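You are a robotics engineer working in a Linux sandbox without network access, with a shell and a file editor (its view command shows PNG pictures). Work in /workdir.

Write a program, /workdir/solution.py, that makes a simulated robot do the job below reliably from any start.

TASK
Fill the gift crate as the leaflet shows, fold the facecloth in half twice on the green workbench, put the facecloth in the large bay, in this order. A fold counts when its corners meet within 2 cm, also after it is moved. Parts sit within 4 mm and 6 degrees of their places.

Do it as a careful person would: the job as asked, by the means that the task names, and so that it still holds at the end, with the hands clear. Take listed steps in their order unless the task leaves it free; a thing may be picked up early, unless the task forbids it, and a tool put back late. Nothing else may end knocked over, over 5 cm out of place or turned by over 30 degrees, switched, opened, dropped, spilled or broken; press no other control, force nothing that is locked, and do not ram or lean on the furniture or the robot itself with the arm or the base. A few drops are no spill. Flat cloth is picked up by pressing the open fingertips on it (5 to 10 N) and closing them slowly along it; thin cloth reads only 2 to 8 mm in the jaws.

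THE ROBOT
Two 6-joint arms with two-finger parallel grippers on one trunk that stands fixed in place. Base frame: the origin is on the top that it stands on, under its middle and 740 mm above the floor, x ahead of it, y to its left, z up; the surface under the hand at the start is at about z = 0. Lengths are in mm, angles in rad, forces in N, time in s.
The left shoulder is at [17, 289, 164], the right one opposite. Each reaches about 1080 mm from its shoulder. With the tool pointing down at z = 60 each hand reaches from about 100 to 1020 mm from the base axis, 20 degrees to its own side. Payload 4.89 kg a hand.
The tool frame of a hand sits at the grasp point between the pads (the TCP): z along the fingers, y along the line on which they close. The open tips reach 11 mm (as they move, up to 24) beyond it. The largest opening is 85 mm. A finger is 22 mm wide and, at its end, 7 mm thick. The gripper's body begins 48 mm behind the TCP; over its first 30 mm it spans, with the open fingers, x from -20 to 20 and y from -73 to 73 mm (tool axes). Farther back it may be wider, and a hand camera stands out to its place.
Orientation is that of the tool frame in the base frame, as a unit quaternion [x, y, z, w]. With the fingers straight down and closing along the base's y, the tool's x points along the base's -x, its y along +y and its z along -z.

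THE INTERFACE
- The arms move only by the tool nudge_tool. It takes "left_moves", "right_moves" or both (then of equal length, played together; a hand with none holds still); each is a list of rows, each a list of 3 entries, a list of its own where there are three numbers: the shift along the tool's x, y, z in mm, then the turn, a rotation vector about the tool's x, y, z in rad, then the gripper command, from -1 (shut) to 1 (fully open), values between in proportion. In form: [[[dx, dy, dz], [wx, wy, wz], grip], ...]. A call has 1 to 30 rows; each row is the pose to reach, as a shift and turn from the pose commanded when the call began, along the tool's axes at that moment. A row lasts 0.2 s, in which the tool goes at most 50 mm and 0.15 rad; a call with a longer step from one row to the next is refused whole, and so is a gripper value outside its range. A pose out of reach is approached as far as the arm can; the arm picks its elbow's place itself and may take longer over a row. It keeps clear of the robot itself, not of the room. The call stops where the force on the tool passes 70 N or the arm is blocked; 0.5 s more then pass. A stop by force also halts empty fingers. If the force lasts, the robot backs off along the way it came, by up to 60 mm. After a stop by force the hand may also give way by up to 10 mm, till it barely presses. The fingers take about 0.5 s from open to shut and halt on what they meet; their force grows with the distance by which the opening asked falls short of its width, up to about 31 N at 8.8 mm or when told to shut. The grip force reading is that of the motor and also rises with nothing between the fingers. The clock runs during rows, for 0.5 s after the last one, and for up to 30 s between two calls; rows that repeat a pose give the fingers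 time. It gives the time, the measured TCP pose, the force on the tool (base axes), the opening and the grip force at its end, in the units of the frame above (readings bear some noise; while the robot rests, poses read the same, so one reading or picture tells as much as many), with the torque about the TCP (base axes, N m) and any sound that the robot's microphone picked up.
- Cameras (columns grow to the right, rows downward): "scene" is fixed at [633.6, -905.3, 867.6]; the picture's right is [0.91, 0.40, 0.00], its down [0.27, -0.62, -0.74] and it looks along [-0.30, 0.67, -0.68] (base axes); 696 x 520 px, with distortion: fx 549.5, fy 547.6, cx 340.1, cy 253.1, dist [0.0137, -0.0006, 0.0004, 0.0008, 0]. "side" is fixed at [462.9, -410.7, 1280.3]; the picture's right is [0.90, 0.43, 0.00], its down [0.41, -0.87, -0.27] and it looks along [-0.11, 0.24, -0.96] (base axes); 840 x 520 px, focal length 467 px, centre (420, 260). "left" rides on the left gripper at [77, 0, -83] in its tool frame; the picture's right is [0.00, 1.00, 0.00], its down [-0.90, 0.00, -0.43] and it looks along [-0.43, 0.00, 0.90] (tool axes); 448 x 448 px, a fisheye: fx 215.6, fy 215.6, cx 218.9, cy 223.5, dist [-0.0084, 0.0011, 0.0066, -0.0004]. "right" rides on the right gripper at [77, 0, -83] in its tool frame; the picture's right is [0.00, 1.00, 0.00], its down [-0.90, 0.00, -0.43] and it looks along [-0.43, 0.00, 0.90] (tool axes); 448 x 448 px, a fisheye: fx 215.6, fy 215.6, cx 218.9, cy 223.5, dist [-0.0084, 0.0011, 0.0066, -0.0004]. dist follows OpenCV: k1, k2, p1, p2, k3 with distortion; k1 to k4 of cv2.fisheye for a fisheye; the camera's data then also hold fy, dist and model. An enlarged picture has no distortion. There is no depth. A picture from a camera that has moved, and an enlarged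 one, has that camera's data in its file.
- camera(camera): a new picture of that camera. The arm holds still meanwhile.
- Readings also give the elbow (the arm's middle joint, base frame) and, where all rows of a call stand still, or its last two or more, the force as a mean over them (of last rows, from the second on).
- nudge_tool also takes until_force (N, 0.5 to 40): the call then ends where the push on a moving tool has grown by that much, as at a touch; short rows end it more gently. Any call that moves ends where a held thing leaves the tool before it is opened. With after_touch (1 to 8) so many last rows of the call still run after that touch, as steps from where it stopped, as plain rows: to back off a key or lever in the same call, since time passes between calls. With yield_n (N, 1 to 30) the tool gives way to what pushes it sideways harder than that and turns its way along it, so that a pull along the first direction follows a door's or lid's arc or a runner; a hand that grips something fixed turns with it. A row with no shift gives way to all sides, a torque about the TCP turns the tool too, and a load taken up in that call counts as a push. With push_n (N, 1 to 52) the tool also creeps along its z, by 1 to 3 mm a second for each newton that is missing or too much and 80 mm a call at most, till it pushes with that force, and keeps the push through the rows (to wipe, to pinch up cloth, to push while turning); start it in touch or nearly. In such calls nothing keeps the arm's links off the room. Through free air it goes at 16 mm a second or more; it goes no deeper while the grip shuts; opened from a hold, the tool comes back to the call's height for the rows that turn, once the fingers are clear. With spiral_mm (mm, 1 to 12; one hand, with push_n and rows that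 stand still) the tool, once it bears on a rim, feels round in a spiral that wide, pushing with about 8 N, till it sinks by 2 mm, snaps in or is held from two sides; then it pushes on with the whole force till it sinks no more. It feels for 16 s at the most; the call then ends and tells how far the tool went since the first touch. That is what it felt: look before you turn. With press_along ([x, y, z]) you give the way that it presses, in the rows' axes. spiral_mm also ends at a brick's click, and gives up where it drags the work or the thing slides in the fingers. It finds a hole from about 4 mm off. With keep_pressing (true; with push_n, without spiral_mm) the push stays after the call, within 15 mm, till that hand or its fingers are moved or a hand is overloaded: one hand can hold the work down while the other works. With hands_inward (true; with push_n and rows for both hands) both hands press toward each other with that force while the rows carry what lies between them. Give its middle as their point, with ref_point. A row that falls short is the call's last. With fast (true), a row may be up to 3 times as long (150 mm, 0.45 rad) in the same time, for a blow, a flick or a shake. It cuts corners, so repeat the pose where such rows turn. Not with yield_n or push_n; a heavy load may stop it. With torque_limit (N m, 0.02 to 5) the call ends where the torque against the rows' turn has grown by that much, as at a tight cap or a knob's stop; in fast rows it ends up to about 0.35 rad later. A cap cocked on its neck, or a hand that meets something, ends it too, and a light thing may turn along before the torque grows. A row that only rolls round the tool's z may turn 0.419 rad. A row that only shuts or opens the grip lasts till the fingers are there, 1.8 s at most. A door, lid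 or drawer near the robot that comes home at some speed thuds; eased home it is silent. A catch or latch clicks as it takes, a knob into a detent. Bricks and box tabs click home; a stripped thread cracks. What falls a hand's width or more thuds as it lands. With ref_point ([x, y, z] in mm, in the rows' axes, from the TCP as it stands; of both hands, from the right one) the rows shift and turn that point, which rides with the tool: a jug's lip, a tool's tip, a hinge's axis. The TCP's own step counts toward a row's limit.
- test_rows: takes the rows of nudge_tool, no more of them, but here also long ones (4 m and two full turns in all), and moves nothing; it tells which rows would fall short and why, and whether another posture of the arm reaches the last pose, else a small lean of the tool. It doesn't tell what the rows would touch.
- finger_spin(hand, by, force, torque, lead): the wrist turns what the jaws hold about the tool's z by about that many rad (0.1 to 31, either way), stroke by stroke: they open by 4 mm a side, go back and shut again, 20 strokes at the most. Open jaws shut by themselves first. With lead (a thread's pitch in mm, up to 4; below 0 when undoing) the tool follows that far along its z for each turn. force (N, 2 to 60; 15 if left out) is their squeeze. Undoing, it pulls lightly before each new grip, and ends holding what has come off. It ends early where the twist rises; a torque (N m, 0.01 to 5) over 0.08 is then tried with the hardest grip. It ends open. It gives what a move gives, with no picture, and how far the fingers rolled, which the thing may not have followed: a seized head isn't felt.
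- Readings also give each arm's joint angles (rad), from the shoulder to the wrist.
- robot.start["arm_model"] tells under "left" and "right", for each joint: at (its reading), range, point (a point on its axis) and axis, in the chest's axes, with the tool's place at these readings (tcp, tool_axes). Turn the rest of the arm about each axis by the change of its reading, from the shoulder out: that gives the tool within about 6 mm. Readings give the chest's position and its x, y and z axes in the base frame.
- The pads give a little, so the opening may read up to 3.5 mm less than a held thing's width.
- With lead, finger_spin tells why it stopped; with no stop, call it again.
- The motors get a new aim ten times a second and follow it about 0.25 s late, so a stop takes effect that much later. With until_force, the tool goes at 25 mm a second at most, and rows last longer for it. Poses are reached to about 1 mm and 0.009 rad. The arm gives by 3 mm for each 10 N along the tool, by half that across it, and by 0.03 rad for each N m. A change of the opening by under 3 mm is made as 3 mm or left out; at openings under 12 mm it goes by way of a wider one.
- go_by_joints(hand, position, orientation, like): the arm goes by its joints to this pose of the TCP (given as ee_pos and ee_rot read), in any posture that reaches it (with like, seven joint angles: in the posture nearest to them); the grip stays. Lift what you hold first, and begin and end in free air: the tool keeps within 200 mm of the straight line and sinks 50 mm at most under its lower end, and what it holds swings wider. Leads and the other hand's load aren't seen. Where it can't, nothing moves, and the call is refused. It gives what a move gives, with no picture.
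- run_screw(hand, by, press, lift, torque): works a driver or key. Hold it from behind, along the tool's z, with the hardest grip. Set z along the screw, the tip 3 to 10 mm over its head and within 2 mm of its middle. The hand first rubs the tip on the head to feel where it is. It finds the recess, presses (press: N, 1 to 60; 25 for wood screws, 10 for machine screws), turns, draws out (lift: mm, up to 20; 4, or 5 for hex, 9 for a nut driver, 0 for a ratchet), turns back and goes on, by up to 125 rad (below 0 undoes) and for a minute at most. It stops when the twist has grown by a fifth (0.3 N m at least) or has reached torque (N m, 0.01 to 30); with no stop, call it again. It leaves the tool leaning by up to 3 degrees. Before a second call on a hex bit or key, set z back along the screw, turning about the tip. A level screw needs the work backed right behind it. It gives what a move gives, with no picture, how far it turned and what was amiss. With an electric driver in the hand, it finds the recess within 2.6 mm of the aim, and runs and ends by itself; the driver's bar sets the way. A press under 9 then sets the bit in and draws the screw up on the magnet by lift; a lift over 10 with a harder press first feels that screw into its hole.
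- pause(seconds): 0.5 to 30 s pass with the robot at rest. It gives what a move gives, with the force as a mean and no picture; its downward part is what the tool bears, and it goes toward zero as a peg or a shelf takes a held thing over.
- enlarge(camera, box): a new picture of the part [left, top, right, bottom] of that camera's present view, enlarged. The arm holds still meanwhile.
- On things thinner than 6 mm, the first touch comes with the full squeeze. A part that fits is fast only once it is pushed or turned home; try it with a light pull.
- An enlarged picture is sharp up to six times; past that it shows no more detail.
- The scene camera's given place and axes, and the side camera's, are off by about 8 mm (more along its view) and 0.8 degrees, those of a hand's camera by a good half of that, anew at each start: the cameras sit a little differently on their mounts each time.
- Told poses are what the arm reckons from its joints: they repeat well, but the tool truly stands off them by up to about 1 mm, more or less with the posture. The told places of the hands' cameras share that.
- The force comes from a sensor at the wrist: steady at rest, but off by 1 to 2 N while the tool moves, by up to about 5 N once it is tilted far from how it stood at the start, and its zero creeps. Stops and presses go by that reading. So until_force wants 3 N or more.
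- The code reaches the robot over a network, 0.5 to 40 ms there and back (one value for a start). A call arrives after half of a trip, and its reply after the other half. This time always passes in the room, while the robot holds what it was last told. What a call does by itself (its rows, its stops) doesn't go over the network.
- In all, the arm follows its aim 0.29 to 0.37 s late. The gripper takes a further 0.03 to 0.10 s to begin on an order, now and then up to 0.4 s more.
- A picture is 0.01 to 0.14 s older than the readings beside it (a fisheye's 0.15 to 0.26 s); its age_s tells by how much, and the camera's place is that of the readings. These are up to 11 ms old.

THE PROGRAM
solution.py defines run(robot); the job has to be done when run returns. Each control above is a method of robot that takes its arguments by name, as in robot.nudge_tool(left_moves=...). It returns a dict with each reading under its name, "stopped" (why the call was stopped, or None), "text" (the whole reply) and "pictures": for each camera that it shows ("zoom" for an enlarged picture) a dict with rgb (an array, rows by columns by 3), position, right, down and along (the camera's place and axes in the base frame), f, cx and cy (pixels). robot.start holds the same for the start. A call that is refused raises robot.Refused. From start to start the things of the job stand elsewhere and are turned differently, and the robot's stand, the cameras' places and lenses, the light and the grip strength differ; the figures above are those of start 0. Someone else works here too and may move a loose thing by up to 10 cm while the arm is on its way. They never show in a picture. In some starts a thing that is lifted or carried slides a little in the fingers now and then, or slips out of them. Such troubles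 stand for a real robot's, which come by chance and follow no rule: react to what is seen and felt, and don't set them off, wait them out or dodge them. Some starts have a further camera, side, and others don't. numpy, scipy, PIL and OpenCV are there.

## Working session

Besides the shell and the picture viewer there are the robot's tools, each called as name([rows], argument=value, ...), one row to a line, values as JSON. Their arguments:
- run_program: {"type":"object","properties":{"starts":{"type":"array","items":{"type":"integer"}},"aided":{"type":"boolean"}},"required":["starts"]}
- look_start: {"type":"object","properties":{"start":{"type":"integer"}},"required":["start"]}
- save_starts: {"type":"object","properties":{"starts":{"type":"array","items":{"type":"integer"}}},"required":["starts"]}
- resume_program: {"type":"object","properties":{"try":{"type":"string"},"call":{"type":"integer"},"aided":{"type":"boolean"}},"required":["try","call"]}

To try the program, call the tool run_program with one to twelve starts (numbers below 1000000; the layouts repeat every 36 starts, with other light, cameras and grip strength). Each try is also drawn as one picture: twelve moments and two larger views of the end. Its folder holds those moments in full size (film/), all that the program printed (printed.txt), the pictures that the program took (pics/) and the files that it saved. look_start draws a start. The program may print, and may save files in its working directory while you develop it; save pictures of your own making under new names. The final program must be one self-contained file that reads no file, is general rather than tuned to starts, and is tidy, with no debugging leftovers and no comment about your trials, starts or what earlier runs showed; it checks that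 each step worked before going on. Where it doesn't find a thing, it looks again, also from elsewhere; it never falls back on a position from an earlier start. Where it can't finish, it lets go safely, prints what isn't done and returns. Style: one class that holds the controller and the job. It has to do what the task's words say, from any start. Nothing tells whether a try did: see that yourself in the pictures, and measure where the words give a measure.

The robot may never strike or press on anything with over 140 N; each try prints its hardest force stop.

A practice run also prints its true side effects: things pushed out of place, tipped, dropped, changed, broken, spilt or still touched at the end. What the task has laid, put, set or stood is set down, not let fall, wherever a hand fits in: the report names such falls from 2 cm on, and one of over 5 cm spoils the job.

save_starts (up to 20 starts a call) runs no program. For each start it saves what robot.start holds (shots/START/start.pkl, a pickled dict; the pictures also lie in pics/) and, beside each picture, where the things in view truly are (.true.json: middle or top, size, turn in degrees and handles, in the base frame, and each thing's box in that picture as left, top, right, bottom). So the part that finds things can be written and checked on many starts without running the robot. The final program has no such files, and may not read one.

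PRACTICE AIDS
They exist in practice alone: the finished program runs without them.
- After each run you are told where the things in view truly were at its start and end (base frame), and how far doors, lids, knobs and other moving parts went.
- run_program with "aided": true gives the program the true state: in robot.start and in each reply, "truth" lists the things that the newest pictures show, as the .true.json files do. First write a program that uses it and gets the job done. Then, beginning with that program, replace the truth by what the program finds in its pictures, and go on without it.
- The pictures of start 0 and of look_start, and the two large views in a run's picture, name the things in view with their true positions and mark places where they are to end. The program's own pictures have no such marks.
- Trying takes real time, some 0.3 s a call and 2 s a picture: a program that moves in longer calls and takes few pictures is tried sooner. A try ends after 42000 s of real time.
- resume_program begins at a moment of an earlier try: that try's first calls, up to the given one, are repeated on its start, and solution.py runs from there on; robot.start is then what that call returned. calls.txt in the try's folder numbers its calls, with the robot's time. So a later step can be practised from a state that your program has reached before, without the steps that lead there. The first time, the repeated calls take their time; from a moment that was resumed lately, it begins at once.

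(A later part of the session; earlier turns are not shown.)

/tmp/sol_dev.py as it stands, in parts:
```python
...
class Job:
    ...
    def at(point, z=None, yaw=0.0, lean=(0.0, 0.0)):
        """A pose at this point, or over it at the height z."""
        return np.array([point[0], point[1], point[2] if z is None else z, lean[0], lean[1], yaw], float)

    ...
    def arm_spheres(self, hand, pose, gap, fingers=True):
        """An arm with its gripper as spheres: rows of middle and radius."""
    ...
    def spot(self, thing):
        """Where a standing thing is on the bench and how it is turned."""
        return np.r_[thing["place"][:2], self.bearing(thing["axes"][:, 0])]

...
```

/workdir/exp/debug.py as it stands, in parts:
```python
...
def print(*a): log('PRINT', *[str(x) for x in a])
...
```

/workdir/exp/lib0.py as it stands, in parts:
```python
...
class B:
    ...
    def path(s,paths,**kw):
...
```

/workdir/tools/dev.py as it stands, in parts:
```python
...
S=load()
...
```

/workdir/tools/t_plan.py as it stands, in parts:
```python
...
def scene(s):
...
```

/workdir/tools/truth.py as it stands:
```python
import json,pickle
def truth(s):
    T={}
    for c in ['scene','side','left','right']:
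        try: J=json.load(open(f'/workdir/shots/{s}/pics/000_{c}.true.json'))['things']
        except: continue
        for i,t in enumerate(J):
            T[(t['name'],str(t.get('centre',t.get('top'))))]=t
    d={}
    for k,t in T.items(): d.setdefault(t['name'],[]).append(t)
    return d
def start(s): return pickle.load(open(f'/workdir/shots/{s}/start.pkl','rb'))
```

```bash
cd /workdir; cat exp/debug.py exp/f1.py
```

```text
import pickle, builtins, traceback, time, functools
_f = open('log.txt', 'w') if __name__ != 'solution' else None
def fmt(x):
    if isinstance(x, (np.ndarray, float, np.floating)): return np.round(x, 2).tolist()
    if isinstance(x, dict) and 'place' in x and 'kind' in x:
        return '%s@%s z%s yaw%.1f sup%.2f' % (x['kind'], np.round(x['place'], 1).tolist(), np.round(x['axes'][:, 2], 3).tolist(), np.degrees(np.arctan2(x['axes'][1, 0], x['axes'][0, 0])), x['support'])
    if isinstance(x, (list, tuple)) and len(x) < 8: return [fmt(y) for y in x]
    if isinstance(x, (str, int, bool, type(None), np.bool_)): return x
    return '..'
def log(*a): builtins.print(*[fmt(x) for x in a], file=_f, flush=True)
def print(*a): log('PRINT', *[str(x) for x in a])
class Dbg(Job):
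    def __init__(s, robot):
        s.n = 0; s.calls = 0; s.truth = robot.start.get('truth'); s.tag = ''; s.depth = 0; s.stack = []
        super().__init__(robot)
        pickle.dump(robot.start, open('start.pkl', 'wb'))
    @classmethod
    def resume(cls, robot):
        import base64, zlib
        _, STATE, par = min(STATES, key=lambda v: abs(v[0] - robot.start['time_s'])); P.update(par); log('PARAM', str(par))
        s = cls.__new__(cls); s.__dict__.update(pickle.loads(zlib.decompress(base64.b64decode(STATE))))
        s.robot = robot; s.n = 0; s.truth = robot.start.get('truth'); s.tag = ''; s.depth = 0; s.stack = []
        s.now.update(robot.start)
        return s
    def call(s, name, **a):
        r = super().call(name, **a); s.calls += 1
        if r.get('truth'): s.truth = r['truth']
        if r['stopped']: log('  ' * s.depth, 'STOP', s.calls, r['stopped'][r['stopped'].find(':') + 1:][:50], *[x for h in HANDS if h + '_moves' in a for x in (s.pose(h), r[h + '_force'])])
        for l in r['text'].split('\n'):
            if 'reach' in l and name == 'nudge_tool': log('SHORT', s.calls, l[:260], s.pose('left'), s.pose('right'))
            if 'sound' in l or 'hear' in l or 'thud' in l: log('SOUND', s.calls, l)
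        return r
    def th(s, name):
        T = (s.truth['things'] if isinstance(s.truth, dict) else s.truth) or []
        return [t for t in T if name in t['name']]
    def look(s, hand, points=None, margin=0.0):
        v = super().look(hand, points, margin); s.n += 1
        v['id'] = s.n
        pickle.dump(dict(v, truth=s.truth, mount=dict(s.mount), gain=dict(s.gain), call=s.calls, tag=s.tag or '/'.join(s.stack), things=dict(s.things), held={h: s.held[h] and dict(s.held[h]) for h in HANDS}, seated=list(s.seated), now={k: x for k, x in s.now.items() if k not in ('pictures', 'truth')}), open('v%03d.pkl' % s.n, 'wb'))
        return v
    def note(s, name, thing):
        if thing and not (s.stack and s.stack[-1] in ('make_room', 'slide_leaflet')):
            T = sorted(s.th(thing['kind']), key=lambda t: np.linalg.norm(np.array(t['centre']) - thing['place']))[:1]
            log('  ' * s.depth, 'note v%d' % s.n, name, thing, *['TRUE %s yaw %s tilt %s' % (t['centre'], t.get('yaw'), t.get('tilt')) for t in T])
        super().note(name, thing)
    def note_carried(s, hand, thing):
        T = sorted(s.th(thing['kind']), key=lambda t: np.linalg.norm(np.array(t['centre']) - thing['place']))[:1]
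        log('  ' * s.depth, 'carried v%d' % s.n, thing, 'moved', thing['place'] - s.carried(hand)['place'], 'gap', s.opening(hand), *['TRUE %s yaw %s tilt %s' % (t['centre'], t.get('yaw'), t.get('tilt')) for t in T])
        super().note_carried(hand, thing)
    def set_gap(s, hands, gap, rows=1, **o):
        r = super().set_gap(hands, gap, rows, **o)
        if gap > 0 and getattr(s, 'snaps', 0) and rows > 2: s.snap('open')
        if gap == 0: log('  ' * s.depth, 'shut', *[x for h in ([hands] if isinstance(hands, str) else hands) for x in (s.pose(h), s.opening(h), r[h + '_force'])])
        return r
    def show(s, h, *a): log(s.calls, s.now['time_s'], *a, h, s.pose(h), s.now[h + '_force'], s.opening(h), s.now[h + '_grip_force'])
    def save(s):
        pickle.dump({k: ({a: x for a, x in v.items() if a not in ('pictures', 'truth')} if k == 'now' else v) for k, v in s.__dict__.items() if k not in ('robot', 'start', 'n', 'calls', 'truth', 'tag', 'depth', 'stack')}, open('state%03d.pkl' % s.calls, 'wb'))
def traced(name):
    f = getattr(Job, name)
    def g(s, *a, **k):
        log('  ' * s.depth + '>', name, 'call', s.calls, 't', s.now['time_s'], *a, *([s.pose(a[0]), s.now[a[0] + '_torque']] if name in ('lower', 'rub') else [])); s.depth += 1; s.stack.append(name)
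        if s.depth == 1: s.save()
        try:
            r = f(s, *a, **k)
            if r is not None: log('  ' * s.depth + '=', r)
            return r
        finally: s.depth -= 1; s.stack.pop()
    setattr(Dbg, name, g)
for _n in 'overview calibrate measure_leaflet survey make_room slide_leaflet fill pick take hand_over seat lower rub withdraw in_place find_crate_again'.split():
    if hasattr(Job, _n): traced(_n)

class Cl(Dbg):
    k = 0; snaps = False; until = 1e9; folds = 0; packets = 0
    def snap(s, tag):
        if s.snaps:
            for h in HANDS:
                p, A = s.tool(h)
                if p[2] > 130 or s.parked(h): continue
                v = Job.look(s, h, [p + 10 * A[:, 2], p + 70 * A[:, 2]], 45.0); s.k += 1; cv2.imwrite('hand%02d_%s%s.jpg' % (s.k, h[0], tag), v['rgb'][:, :, ::-1])
            s.cl('snap ' + tag)
    def own(s):
        return next((t['own_corners'] for t in s.th('facecloth') if 'own_corners' in t), None)
    def cl(s, tag):
        for t in s.th('facecloth'): log('CLOTH', tag, 'v%d' % s.n, 'call', s.calls, 't', s.now['time_s'], str(np.array(t['own_corners']).astype(int).tolist()).replace(' ', ''), t['lies_open'], t['top_z'])
        for t in s.th('leaflet'):
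            if np.linalg.norm(np.subtract(getattr(s, 'leaf', t['centre']), t['centre'])) > 2: log('LEAFLET MOVED', s.leaf, t['centre'])
            s.leaf = t['centre']
    def lead(s, stances, step=22.0):
        super().lead(stances, step); log('  lead', s.calls, *[x for h in stances[0] for x in (s.pose(h), s.now[h + '_force'], s.opening(h))])
        if s.gap['left'] < 30: s.snap('lead')
    def work_jaws(s, hands, *a, **k):
        super().work_jaws(hands, *a, **k); log('  jaws', s.calls, *[x for h in hands for x in (s.pose(h), s.now[h + '_force'], s.opening(h))])
    def see_cloth(s, *a, **k):
        if s.now['time_s'] > s.until: raise TimeoutError('time')
        o = super().see_cloth(*a, **k); s.cl('see'); Q, fill = s.rectangle(o); log('RECT', Q[:, :2].round(), np.linalg.norm(Q - np.roll(Q, -1, 0), axis=1), fill, s.share(o)); s.save(); return o
    def report(s, kind, *a):
        import json
        log('REPORT', json.dumps(dict(kind=kind, v=s.n, call=s.calls, t=s.now['time_s'], own=s.own(), data=a, P={k: P[k] for k in s.shown}, yaw=s.bearing(s.things['crate']['axes'][:, 0])), default=lambda x: np.round(x, 1).tolist()))
    shown = ()
    def make_room_to_fold(s): super().make_room_to_fold(); log('LANE', s.lane, s.strips); s.leaf = None; del s.leaf
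    def spread(s, pairs, peel): log('STAGE', 'peel' if peel else 'spread', s.calls); super().spread(pairs, peel)
    def tug(s, ways, tilt=0.001): log('STAGE', 'reopen' if tilt > .1 else 'tug', s.calls); super().tug(ways, tilt)
    def first_fold(s, Q): log('STAGE fold1', s.calls); s.folds += 1; return super().first_fold(Q)
    def second_fold(s, Q): log('STAGE fold2', s.calls); s.packets += 1; return super().second_fold(Q)
    def put_away(s, Q): log('STAGE away', s.calls); super().put_away(Q)
    def in_reach(s, st):
        r = super().in_reach(st)
        if not r: log('PRINT out of reach')
        return r

class Ex(Cl):
    shown = ('shift', 'skew', 'slack', 'reach1')
    def fill_crate(s):
        try: super().fill_crate(); log('CRATE done', s.now['time_s'])
        except Exception:
            log('CRATE failed', traceback.format_exc()); s.empty_hands()
        s.until = s.now['time_s'] + 800
    def first_fold(s, Q):
        V = [dict(skew=0., slack=16.), dict(skew=18., slack=0.), dict(skew=18., slack=14.), dict(skew=10., slack=7.)]
        P.update(V[(s.key + s.folds) % 4]); return super().first_fold(Q)
    def accept(s, stage, apart, allowed):
        late = s.now['time_s'] > s.until - 330
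        if stage == 'strip': return (s.folds > 1 and apart < 23) or late
        if stage == 'packet': return s.packets > 1 or s.key % 2 or late
        return True
def run(robot):
    s = Ex(robot); s.key = int(abs(robot.start['left_ee_pos'][0]) * 10) % 4
    try: s.run()
    except Exception: log(traceback.format_exc())
    log('END', s.calls, s.now['time_s'])
```

```bash
cd /workdir; cat tools/t_pick.py; echo ------; cat tools/t_s.py; echo -----; cat tools/dev.py | head -70; ls tools
```

```text
# rooms of all picks per layout: with all things, without the leaflet, with no other loose part
from t_plan import *
for s in map(int, sys.argv[1:]):
    j = scene(s); o = []
    L = j.things.get('leaflet')
    if L: j.note('leaflet', None)
    order = sorted(j.loose(), key=lambda n: [x[0] for x in S.STEPS].index(n.split()[0]))
    for kind, *_ in S.STEPS:
        if not j.loose(kind): o.append('%s missing' % kind); continue
        plans = {n: j.plan_pick(n) for n in j.loose(kind)}; n = max(plans, key=lambda n: plans[n]['merit']); p = plans[n]
        if p['room'] < 5:
            cul = {m: j.clearance(p['hand'], p['pose'], p['gap'], [k for k in j.obstacles if k != m]) for m in j.obstacles if m != n}; m = min(cul, key=cul.get)
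            o.append('%s%s room %.0f by %s %.0f mm' % (n, j.things[n]['place'][:2].round(), p['room'], m, np.linalg.norm((j.things[m]['place'] - j.things[n]['place'])[:2]) if m in j.things else 0))
        j.note(n, None)
    if o: print(s, *o, sep=' | ', flush=True)
------
from fake import *
import itertools
for s in map(int, sys.argv[1:]):
    j = cloth_scene(s); j.robot = Fake(j); j.now = dict(j.robot.st); L = j.things['leaflet']; o = ['%2d' % s]; t0 = time.time(); j.report = lambda *a: None
    j.measure_leaflet = lambda h: o.append('slid by ' + h)
    try:
        for h in S.HANDS: p = j.home(h); j.robot.st[h + '_ee_pos'] = list(p[:3]); j.robot.st[h + '_ee_rot'] = [0, 1, 0, 0]
        j.now = dict(j.robot.st)
        j.leaflet_home = j.spot(L); j.make_room_to_fold(); o += [(j.things['leaflet']['place'] - L['place'])[:2].round(), 'lane', j.lane.round(1), [x.round(1).tolist() for x in j.strips]]
        j.see_ends = lambda h, e, *a: e
        if len(sys.argv) < 9 or True:
            j.park('right'); lower = j.first_fold(j.free_hem(outl(j.ahead_of(j.lane, 296, 250)+ 0))) if j.free_hem(outl(j.ahead_of(j.lane, 296, 296))) is None else j.first_fold(j.free_hem(outl(j.ahead_of(j.lane, 296, 296)))); o.append('f1 %s' % j.edge(lower).round(1))
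            j.park('right'); e = j.edge(lower); Q = j.ahead_of(e, 300, 143)
            o.append('unfold %d' % any(j.spread_plans([j.as_tips(*lower)], 13.0)))
            j.second_fold(Q); j.park('right'); C = np.roll(j.ahead_of(j.moved_edge(e, -77), 146, 143), -1, 0)
            tail = j.edge(C[2:]); o.append('reopen %s' % [int(any(j.tug_plans([(j.moved_edge(tail, a), j.moved_edge(tail, a, 280.))], .12))) for a in (0, -25, 25)])
            cr = j.things['crate']; bay = outl(j.ahead_of(np.r_[j.placed(cr, [27, -75, 0])[:2], j.bearing(cr['axes'][:, 0])], 146, 146)); o.append('out of bay %s' % any(j.tug_plans(j.into_lane(bay, j.heading(1.)), .001)))
            j.put_away(C); o.append('away')
            j.return_leaflet(); o.append('back')
    except RuntimeError as e: o.append('FAIL %s' % e)
    print(*o, '%.0fs' % (time.time() - t0), flush=True)
-----
import sys,pickle,glob,types,numpy as np,cv2
sys.path.insert(0,'/workdir/tools')
from truth import *
from mont import montage
np.set_printoptions(precision=2,suppress=True,linewidth=170)
def load():
    src=''.join(open(f).read() for f in sorted(glob.glob('/workdir/parts/*.py')))
    m=types.ModuleType('sol'); open('/tmp/sol_dev.py','w').write(src); exec(compile(src,'/tmp/sol_dev.py','exec'),m.__dict__); return m
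S=load()
class Fake:
    def __init__(s,n): s.start=start(n)
def job(n=0): return S.Job(Fake(n))
def views(run): return [pickle.load(open(f,'rb')) for f in sorted(glob.glob(run+'/v*.pkl'))]
def bgr(v): return np.ascontiguousarray(v['rgb'][:,:,::-1])
def tr(v,name):
    T=v['truth']['things'] if isinstance(v['truth'],dict) else v['truth']
    return [t for t in T if t['name']==name]
def tthing(j,t):
    n=t['name']; a=np.radians(t['yaw']); c=np.array(t['centre'],float); Rz=lambda a:j.turn([0,0,a])
    if 'crate' in n: return j.thing('crate',c*[1,1,0],Rz(a-np.pi/2))
    if 'leaflet' in n: return j.thing('leaflet',c*[1,1,0],Rz(a-np.pi/2))
    if 'divider' in n: return j.thing(n.split()[0],c,Rz(a)@j.turn([np.radians(t['tilt']) if t['tilt']>30 else 0,0,0]))
    return j.thing(n.split()[0],c,np.eye(3))
def draw(j,v,things,im=None,k=1):
    im=cv2.resize(bgr(v),None,fx=k,fy=k,interpolation=cv2.INTER_CUBIC) if im is None else im
    for t in things:
        for P,c in j.shape(t['kind']):
            own,n=j.silhouette(v,t,P)
            for p in j.project(v,j.placed(t,own)): cv2.circle(im,tuple(((p+.5)*k*16-8).astype(int).tolist()),12,(0,0,255) if t['support']>0.5 else (255,0,255),-1,cv2.LINE_AA,4)
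    return im
def calibrated(s,run):
    j=job(s); V=views(run); T=pickle.load(open(run+'/truth.pkl','rb')); out={}
    for h in ('left','right'):
        j.balance(j.as_view(start(s)['pictures'][h],h))
        W=[v for v in V if v['camera']==h and v['tag']=='crate']
        if W: out[h]=j.fit(tthing(j,[t for t in T if 'crate' in t['name']][0]),W,14,S.SLACK_LEVEL,h)
    return j,V,T,out
arm.py
build.sh
cl.sh
colours.py
cv.py
dev.py
f1.py
fake.py
fake2.py
k.sh
lanes.sh
last.sh
lay.py
mont.py
off.py
res.py
rp.py
scatter.py
sj.py
sn.py
sum.py
t_al.py
t_c1.py
t_dims.py
t_div.py
t_f2.py
t_f3.py
t_f4.py
t_f5.py
t_f6.py
t_find.py
t_hit.py
t_k.py
t_k2.py
t_k3.py
t_l12.py
t_lane.py
t_lane2.py
t_leaf.py
t_lying.py
t_m.py
t_m3.py
t_m4.py
t_m5.py
t_map.py
t_pick.py
t_plan.py
t_prof.py
t_r1.py
t_s.py
t_s2.py
t_strip.py
t_tilt.py
t_top.py
t_top2.py
t_way.py
t_x.py
t_y.py
t_y2.py
t_z.py
truth.py
var.py
vv.py
```

```bash
cd /workdir; grep -n -B12 "no clear way" runs/053_start10/log.txt | cut -c1-200 | head -40
```

```text
29-    ~~~~~~~~~~~~~~^^^^^^^^^^^^^^
30-  File "solution.py", line 2305, in g
31-    r = f(s, *a, **k)
32-  File "solution.py", line 1415, in make_room
33-    if (cdist(arms[:, :3], cloud + shift) - arms[:, 3:]).min() > 14.0 and self.slide_leaflet(self.spot(leaflet) + shift):
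34-                                                                          ~~~~~~~~~~~~~~~~~~^^^^^^^^^^^^^^^^^^^^^^^^^^^^
35-  File "solution.py", line 2305, in g
36-    r = f(s, *a, **k)
37-  File "solution.py", line 1470, in slide_leaflet
38-    self.travel(hand, self.backed(poses[0], 80.0), gap=50.0)
39-    ~~~~~~~~~~~^^^^^^^^^^^^^^^^^^^^^^^^^^^^^^^^^^^^^^^^^^^^^
40-  File "solution.py", line 390, in travel
41:    raise RuntimeError(f"no clear way for the {hand} arm")
42:RuntimeError: no clear way for the right arm
```

```bash
cd /workdir; cat tools/t_plan.py | head -40; echo ----; cat tools/fake.py; echo ---; sed -n 1,26p runs/053_start10/log.txt | cut -c1-170
```

```text
from dev import *
import time
def scene(s):
    j=job(s); T=truth(s)
    for k in (s%36,s%36+36):
        if k<40:
            for n,l in truth(k).items(): 
                if len(l)>len(T.get(n,[])): T[n]=l
    for n,l in T.items():
        for i,t in enumerate(l):
            if n.split()[0] in ('facecloth','green','large','board'): continue
            th=tthing(j,t)
            if th['kind'] in S.BOTTLES and t['tilt']>45: th['axes']=j.turn([0,0,np.radians(t['yaw'])])@j.turn([np.pi/2,0,0])
            j.note(th['kind'] if th['kind'] in('crate','leaflet') else f"{th['kind']} {i}",th)
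    return j
if __name__=='__main__':
  for s in range(36):
    j=scene(s); t0=time.time()
    if 'leaflet' not in j.things: print(s,'no leaflet'); continue
    r={n:round(j.plan_pick(n)['room']) for n in j.loose()}
    out=[]
    def fake(shift,j=j):
        o=j.travel; 
        def stop(h,p,gap=None): out.append((shift[:2].tolist(),h,p.round(1).tolist())); raise KeyError
        j.travel=stop; return S.Job.slide_leaflet(j,shift)
    j.slide_leaflet=fake
    try: j.make_room(j.loose())
    except KeyError: pass
    if min(r.values())<8: print(s,{k:v for k,v in r.items() if v<8},out,'%.0fs'%(time.time()-t0),flush=True)
----
# a kinematic stand-in robot for catching python errors in the cloth code: fake.py start
from t_lane import *
import importlib.util, traceback, pickle
from scipy.spatial.transform import Rotation as R
class Fake:
    class Refused(Exception): pass
    def __init__(f, j): f.j = j; f.st = {k: v for k, v in j.now.items() if k not in ('pictures', 'truth')}
    def test_rows(f, **k): return {'text': 'every row is in reach'}
    def nudge_tool(f, **k):
        for h in ('left', 'right'):
            if h + '_moves' in k:
                rows = k[h + '_moves']; assert 1 <= len(rows) <= 30
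                last = np.zeros(3); lr = R.identity()
                for r in rows:
                    assert np.linalg.norm(np.array(r[0]) - last) <= 50.01, 'step'; assert (lr.inv() * R.from_rotvec(r[1])).magnitude() <= .1501, 'turn'; last = np.array(r[0]); lr = R.from_rotvec(r[1])
                A = R.from_quat(f.st[h + '_ee_rot']); r = rows[-1]
                f.st[h + '_ee_pos'] = list(np.array(f.st[h + '_ee_pos']) + A.apply(r[0])); f.st[h + '_ee_rot'] = list((A * R.from_rotvec(r[1])).as_quat()); f.st[h + '_finger_gap'] = max(6., (r[2] + 1) * 42.5)
                f.st['time_s'] += .1 * len(rows)
        return dict(f.st, stopped=None, text='')
def outl(Q):
    return np.concatenate([np.linspace(a, b, int(np.linalg.norm(b - a) / 2), endpoint=False) for a, b in zip(Q, np.roll(Q, -1, 0))])
if __name__ == '__main__':
    if len(sys.argv) > 2:
        spec = importlib.util.spec_from_file_location('solution', '/workdir/solution.py'); S = importlib.util.module_from_spec(spec); spec.loader.exec_module(S)
    s = int(sys.argv[1]); j0 = cloth_scene(s); cls = getattr(S, 'Re', S.Job); j = cls.__new__(cls); j.__dict__.update(j0.__dict__); j.robot = Fake(j0); j.now = dict(j.robot.st)
    S._f = sys.stdout if len(sys.argv) > 2 else open('/dev/null', 'w'); j.calls = 0; j.n = 0; j.depth = 0; j.stack = []; j.truth = []; j.snap = lambda *a: None
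    j.lane = pickle.load(open('/tmp/lane%d.pkl' % s, 'rb')); j.see_ends = lambda *a: np.zeros(3); seq = []
    heap = outl(j.ahead_of(j.moved_edge(j.lane, 0, 60, .3), 170, 150))
    def see(*a, **k):
        seq.append(1); n = len(seq)
        if n < 5: return heap
        if n == 5: return outl(j.ahead_of(j.lane, 296, 296))
        return outl(j.ahead_of(j.line, *((296, 142) if n == 6 else (146, 146))))
    j.see_cloth = see
    if cls is S.Job:
        f = j.fold
        def fold(*a): j.line = f(*a); return j.line
        j.fold = fold
    t0 = time.time(); line = j.fold_cloth(); print('folded', len(seq), time.time() - t0)
    j.put_away(j.facing(see(), j.heading(line[2] + np.pi / 2))); print('away', j.now['time_s'])
    j.gap['left'] = 0.0
    j.let_cloth_go(); print(j.pose('left'))
---
> overview call 0 t 0.0
   note v1 crate crate@[568.5, -5.8, 0.2] z[0.0, 0.001, 1.0] yaw2.3 sup0.97 TRUE [568.0, -4.0, 20.0] yaw 92.0 tilt 0
   note v1 leaflet leaflet@[227.9, -21.7, 4.2] z[-0.009, -0.001, 1.0] yaw-19.5 sup0.71 TRUE [227.0, -20.0, 133.0] yaw 71.0 tilt 0
> calibrate call 3 t 2.3 left
   note v6 crate crate@[569.1, -4.2, -0.0] z[0.0, -0.0, 1.0] yaw1.7 sup0.93 TRUE [568.0, -4.0, 20.0] yaw 92.0 tilt 0
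> measure_leaflet call 14 t 21.1 left
   note v7 leaflet leaflet@[221.4, -21.9, 0.0] z[0.0, 0.0, 1.0] yaw-19.5 sup0.63 TRUE [227.0, -20.0, 133.0] yaw 71.0 tilt 0
> calibrate call 17 t 27.6 right
   note v12 crate crate@[568.5, -4.3, 0.0] z[0.0, -0.0, 1.0] yaw1.2 sup0.77 TRUE [568.0, -4.0, 20.0] yaw 92.0 tilt 0
> survey call 28 t 46.0
   note v15 pink 0 pink@[306.1, -292.6, 42.0] z[0.0, 0.0, 1.0] yaw6.2 sup0.52 TRUE [309.0, -291.0, 42.0] yaw -103.0 tilt 0
   note v15 teal 1 teal@[353.2, -439.7, 56.0] z[0.0, 0.0, 1.0] yaw3.0 sup0.53 TRUE [353.0, -440.0, 48.0] yaw -94.0 tilt 0
   note v15 orange 2 orange@[527.3, -468.0, 27.8] z[-0.07, -0.998, 0.0] yaw176.9 sup0.75 TRUE [530.0, -466.0, 20.0] yaw 177.0 tilt 90
   note v15 purple 3 purple@[455.4, -444.5, 28.5] z[-0.033, -0.999, 0.0] yaw178.7 sup0.63 TRUE [456.0, -443.0, 21.0] yaw -1.0 tilt 90
   note v15 blue 4 blue@[597.8, -312.3, 43.0] z[-0.0, -0.0, 1.0] yaw7.7 sup0.58 TRUE [600.0, -310.0, 47.0] yaw 180.0 tilt 0
   note v15 long 5 long@[547.4, -189.0, 31.0] z[0.022, -0.136, 0.99] yaw179.7 sup0.66 TRUE [550.0, -183.0, 26.0] yaw 180.0 tilt 0
   note v15 short 6 short@[647.7, -244.8, 20.2] z[-0.057, -0.0, 0.998] yaw88.7 sup0.57 TRUE [649.0, -240.0, 26.0] yaw 90.0 tilt 0
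   note v15 short 7 short@[514.9, -239.1, 22.0] z[0.0, -0.0, 1.0] yaw88.7 sup0.42 TRUE [517.0, -240.0, 26.0] yaw 90.0 tilt 0
   note v15 short 8 short@[583.2, -243.9, 22.8] z[0.088, -0.019, 0.996] yaw88.2 sup0.51 TRUE [583.0, -240.0, 26.0] yaw 90.0 tilt 0
   note v15 short 9 short@[449.7, -242.6, 18.0] z[0.0, 0.0, 1.0] yaw95.4 sup0.44 TRUE [451.0, -240.0, 26.0] yaw 90.0 tilt 0
> make_room call 36 t 75.5 ..
  > slide_leaflet call 36 t 75.5 [221.45, 8.12, -0.34]
CRATE failed Traceback (most recent call last):
  File "solution.py", line 2355, in fill_crate
    try: super().fill_crate(); log('CRATE done', s.now['time_s'])
         ~~~~~~~~~~~~~~~~~~^^
```

```bash
cd /workdir; grep -n "def cloth_scene" -A22 tools/t_lane.py | cut -c1-220; python3 - <<'E'
import sys; sys.path.insert(0,'tools')
from t_plan import *
for s in range(36):
    j=scene(s); L=j.things.get('leaflet'); c=j.things['crate']['place']
    if not L: print(s,'none'); continue
    r=[]
    for x,y,z in ((-97,100,60),(-97,-100,60),(20,0,190),(100,-250,30),(100,-400,30),(-100,-280,30)):
        a=j.arm_spheres('right',j.at(c+[x,y,z],None,0.),50.)
        r.append(round((S.cdist(a[:,:3],j.obstacles['leaflet']-[6,0,0])-a[:,3:]).min()))
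    print(s,j.spot(L).round(1),c[:2].round(),r)
E
```

```text
2:def cloth_scene(s):
3-    j=scene(s)
4-    if 'leaflet' not in j.things: j.note('leaflet',j.thing('leaflet',j.things['crate']['place']+[-335,-45,0],j.turn([0,0,-0.12])))
5-    for n in j.loose(): j.note(n,None)
6-    j.seated=list(S.STEPS); j.note('crate',j.things['crate'])
7-    wb=truth(s)['green workbench'][0]['top']; j.bench=cv2.convexHull(j.patch(np.array(wb),395,595)[:,:2].astype(np.float32))[:,0]
8-    return j
9-def rect(j,line,d,a=0): return np.array([j.by_edge(line,x,y) for x,y in ((-150,a),(150,a),(150,d),(-150,d))])
10-if __name__=='__main__':
11-  for s in map(int,sys.argv[1:]):
12-    j=cloth_scene(s)
13-    if j is None: continue
14-    t0=time.time(); j.choose_places(); t1=time.time()-t0; out=[]
15-    for a in (-117,117):
16-        out.append(int(bool(j.plan_lead([j.lane_station(j.lane,252,a,h) for h in (0,90)]+j.spread_path(j.lane,252)))))
17-    F=rect(j,j.lane,300); f1=[(lambda st:st and round(st[-2]['left'][3:5]@np.cross(S.UP,j.heading(j.lane[2]))[:2],1))(j.plan_first_fold(np.roll(F,1,0)+a*j.heading(j.lane[2]))) for a in (0,)]
18-    c=j.things['crate']['place']; out.append(int(j.lane[1]-c[1]))
19-    S2=np.array([j.by_edge(j.lane,x,y) for x,y in ((-70,300),(-70,0),(75,0),(75,300))]); S2=S2-60*j.heading(j.lane[2]); f2=j.plan_second_fold(np.concatenate([np.linspace(a,b,50) for a,b in zip(S2,np.roll(S2,-1,0))]),S
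20-    print(s,j.lane.round(1),'spread',out,'f1',f1,'f2',f2 and [f2[k]['left'][3:5].round(1) for k in (0,-2)],'%.0f'%t1,flush=True)
0 [ 212.  -105.    -0.2] [515. -50.] [41, 26, 23, -56, -63, -24]
1 [236.  -42.   -0.2] [558.   6.] [35, 38, 22, -25, -15, 5]
2 [189.  -76.   -0.1] [516. -31.] [23, 11, 5, -69, -57, -37]
3 [ 222.  -118.    -0.1] [ 559. -109.] [45, 22, 24, -57, -63, -33]
4 [235.   39.   -0.1] [554.  58.] [67, 95, 68, 45, 54, 78]
5 none
6 none
7 none
8 [ 212.  -115.    -0.1] [563. -36.] [47, 36, 28, -44, -67, -10]
9 [198.  -50.    0.1] [501.   2.] [72, 70, 57, -15, -31, 26]
10 [227.  -20.   -0.3] [568.  -4.] [24, 32, 17, 0, 6, 11]
11 [ 188.  -118.     0.1] [510. -93.] [66, 46, 46, -38, -66, -12]
12 [197. -71.  -0.] [494. -37.] [57, 46, 40, -39, -54, -5]
13 none
14 [190. -69.  -0.] [510. -41.] [46, 34, 28, -49, -51, -17]
15 [222.  -44.    0.1] [551.  16.] [85, 89, 72, 4, -9, 53]
16 [225.  -65.   -0.1] [566. -22.] [54, 47, 36, -35, -43, 5]
17 [ 268.  -194.     0.1] [ 562. -142.] [78, 70, 91, 2, -24, 31]
18 [236.  -32.    0.1] [561.   7.] [96, 93, 82, 15, 6, 65]
19 [251.  -19.    0.1] [561.  -7.] [91, 82, 89, 24, 18, 70]
20 none
21 none
22 [ 223.  -109.    -0.1] [540. -60.] [55, 39, 35, -41, -68, -11]
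23 [185.  -14.    0.1] [490.  40.] [68, 77, 59, 0, -5, 43]
24 [238.  -45.    0.3] [540. -10.] [110, 55, 127, 56, 40, 36]
25 [ 189. -101.    0.] [511. -44.] [52, 39, 33, -44, -68, -12]
26 [ 249.  -118.    -0.1] [550. -95.] [62, 54, 53, -31, -59, -1]
27 none
28 [232.  -50.   -0.2] [540. -10.] [52, 49, 37, -27, -27, 9]
29 [ 221.  -127.     0.1] [556. -88.] [80, 66, 61, -20, -42, 13]
30 [ 194.  -136.    -0.1] [ 490. -110.] [54, 31, 33, -57, -65, -34]
31 [217.   -9.   -0.1] [571.  11.] [40, 49, 30, -4, 7, 22]
32 none
33 [ 239.  -128.     0.2] [564. -85.] [102, 88, 84, 4, -19, 40]
34 [247. -46.   0.] [550. -16.] [82, 78, 79, 8, -6, 52]
35 [212.  -55.    0.1] [540.  -4.] [78, 76, 63, -8, -24, 35]
```

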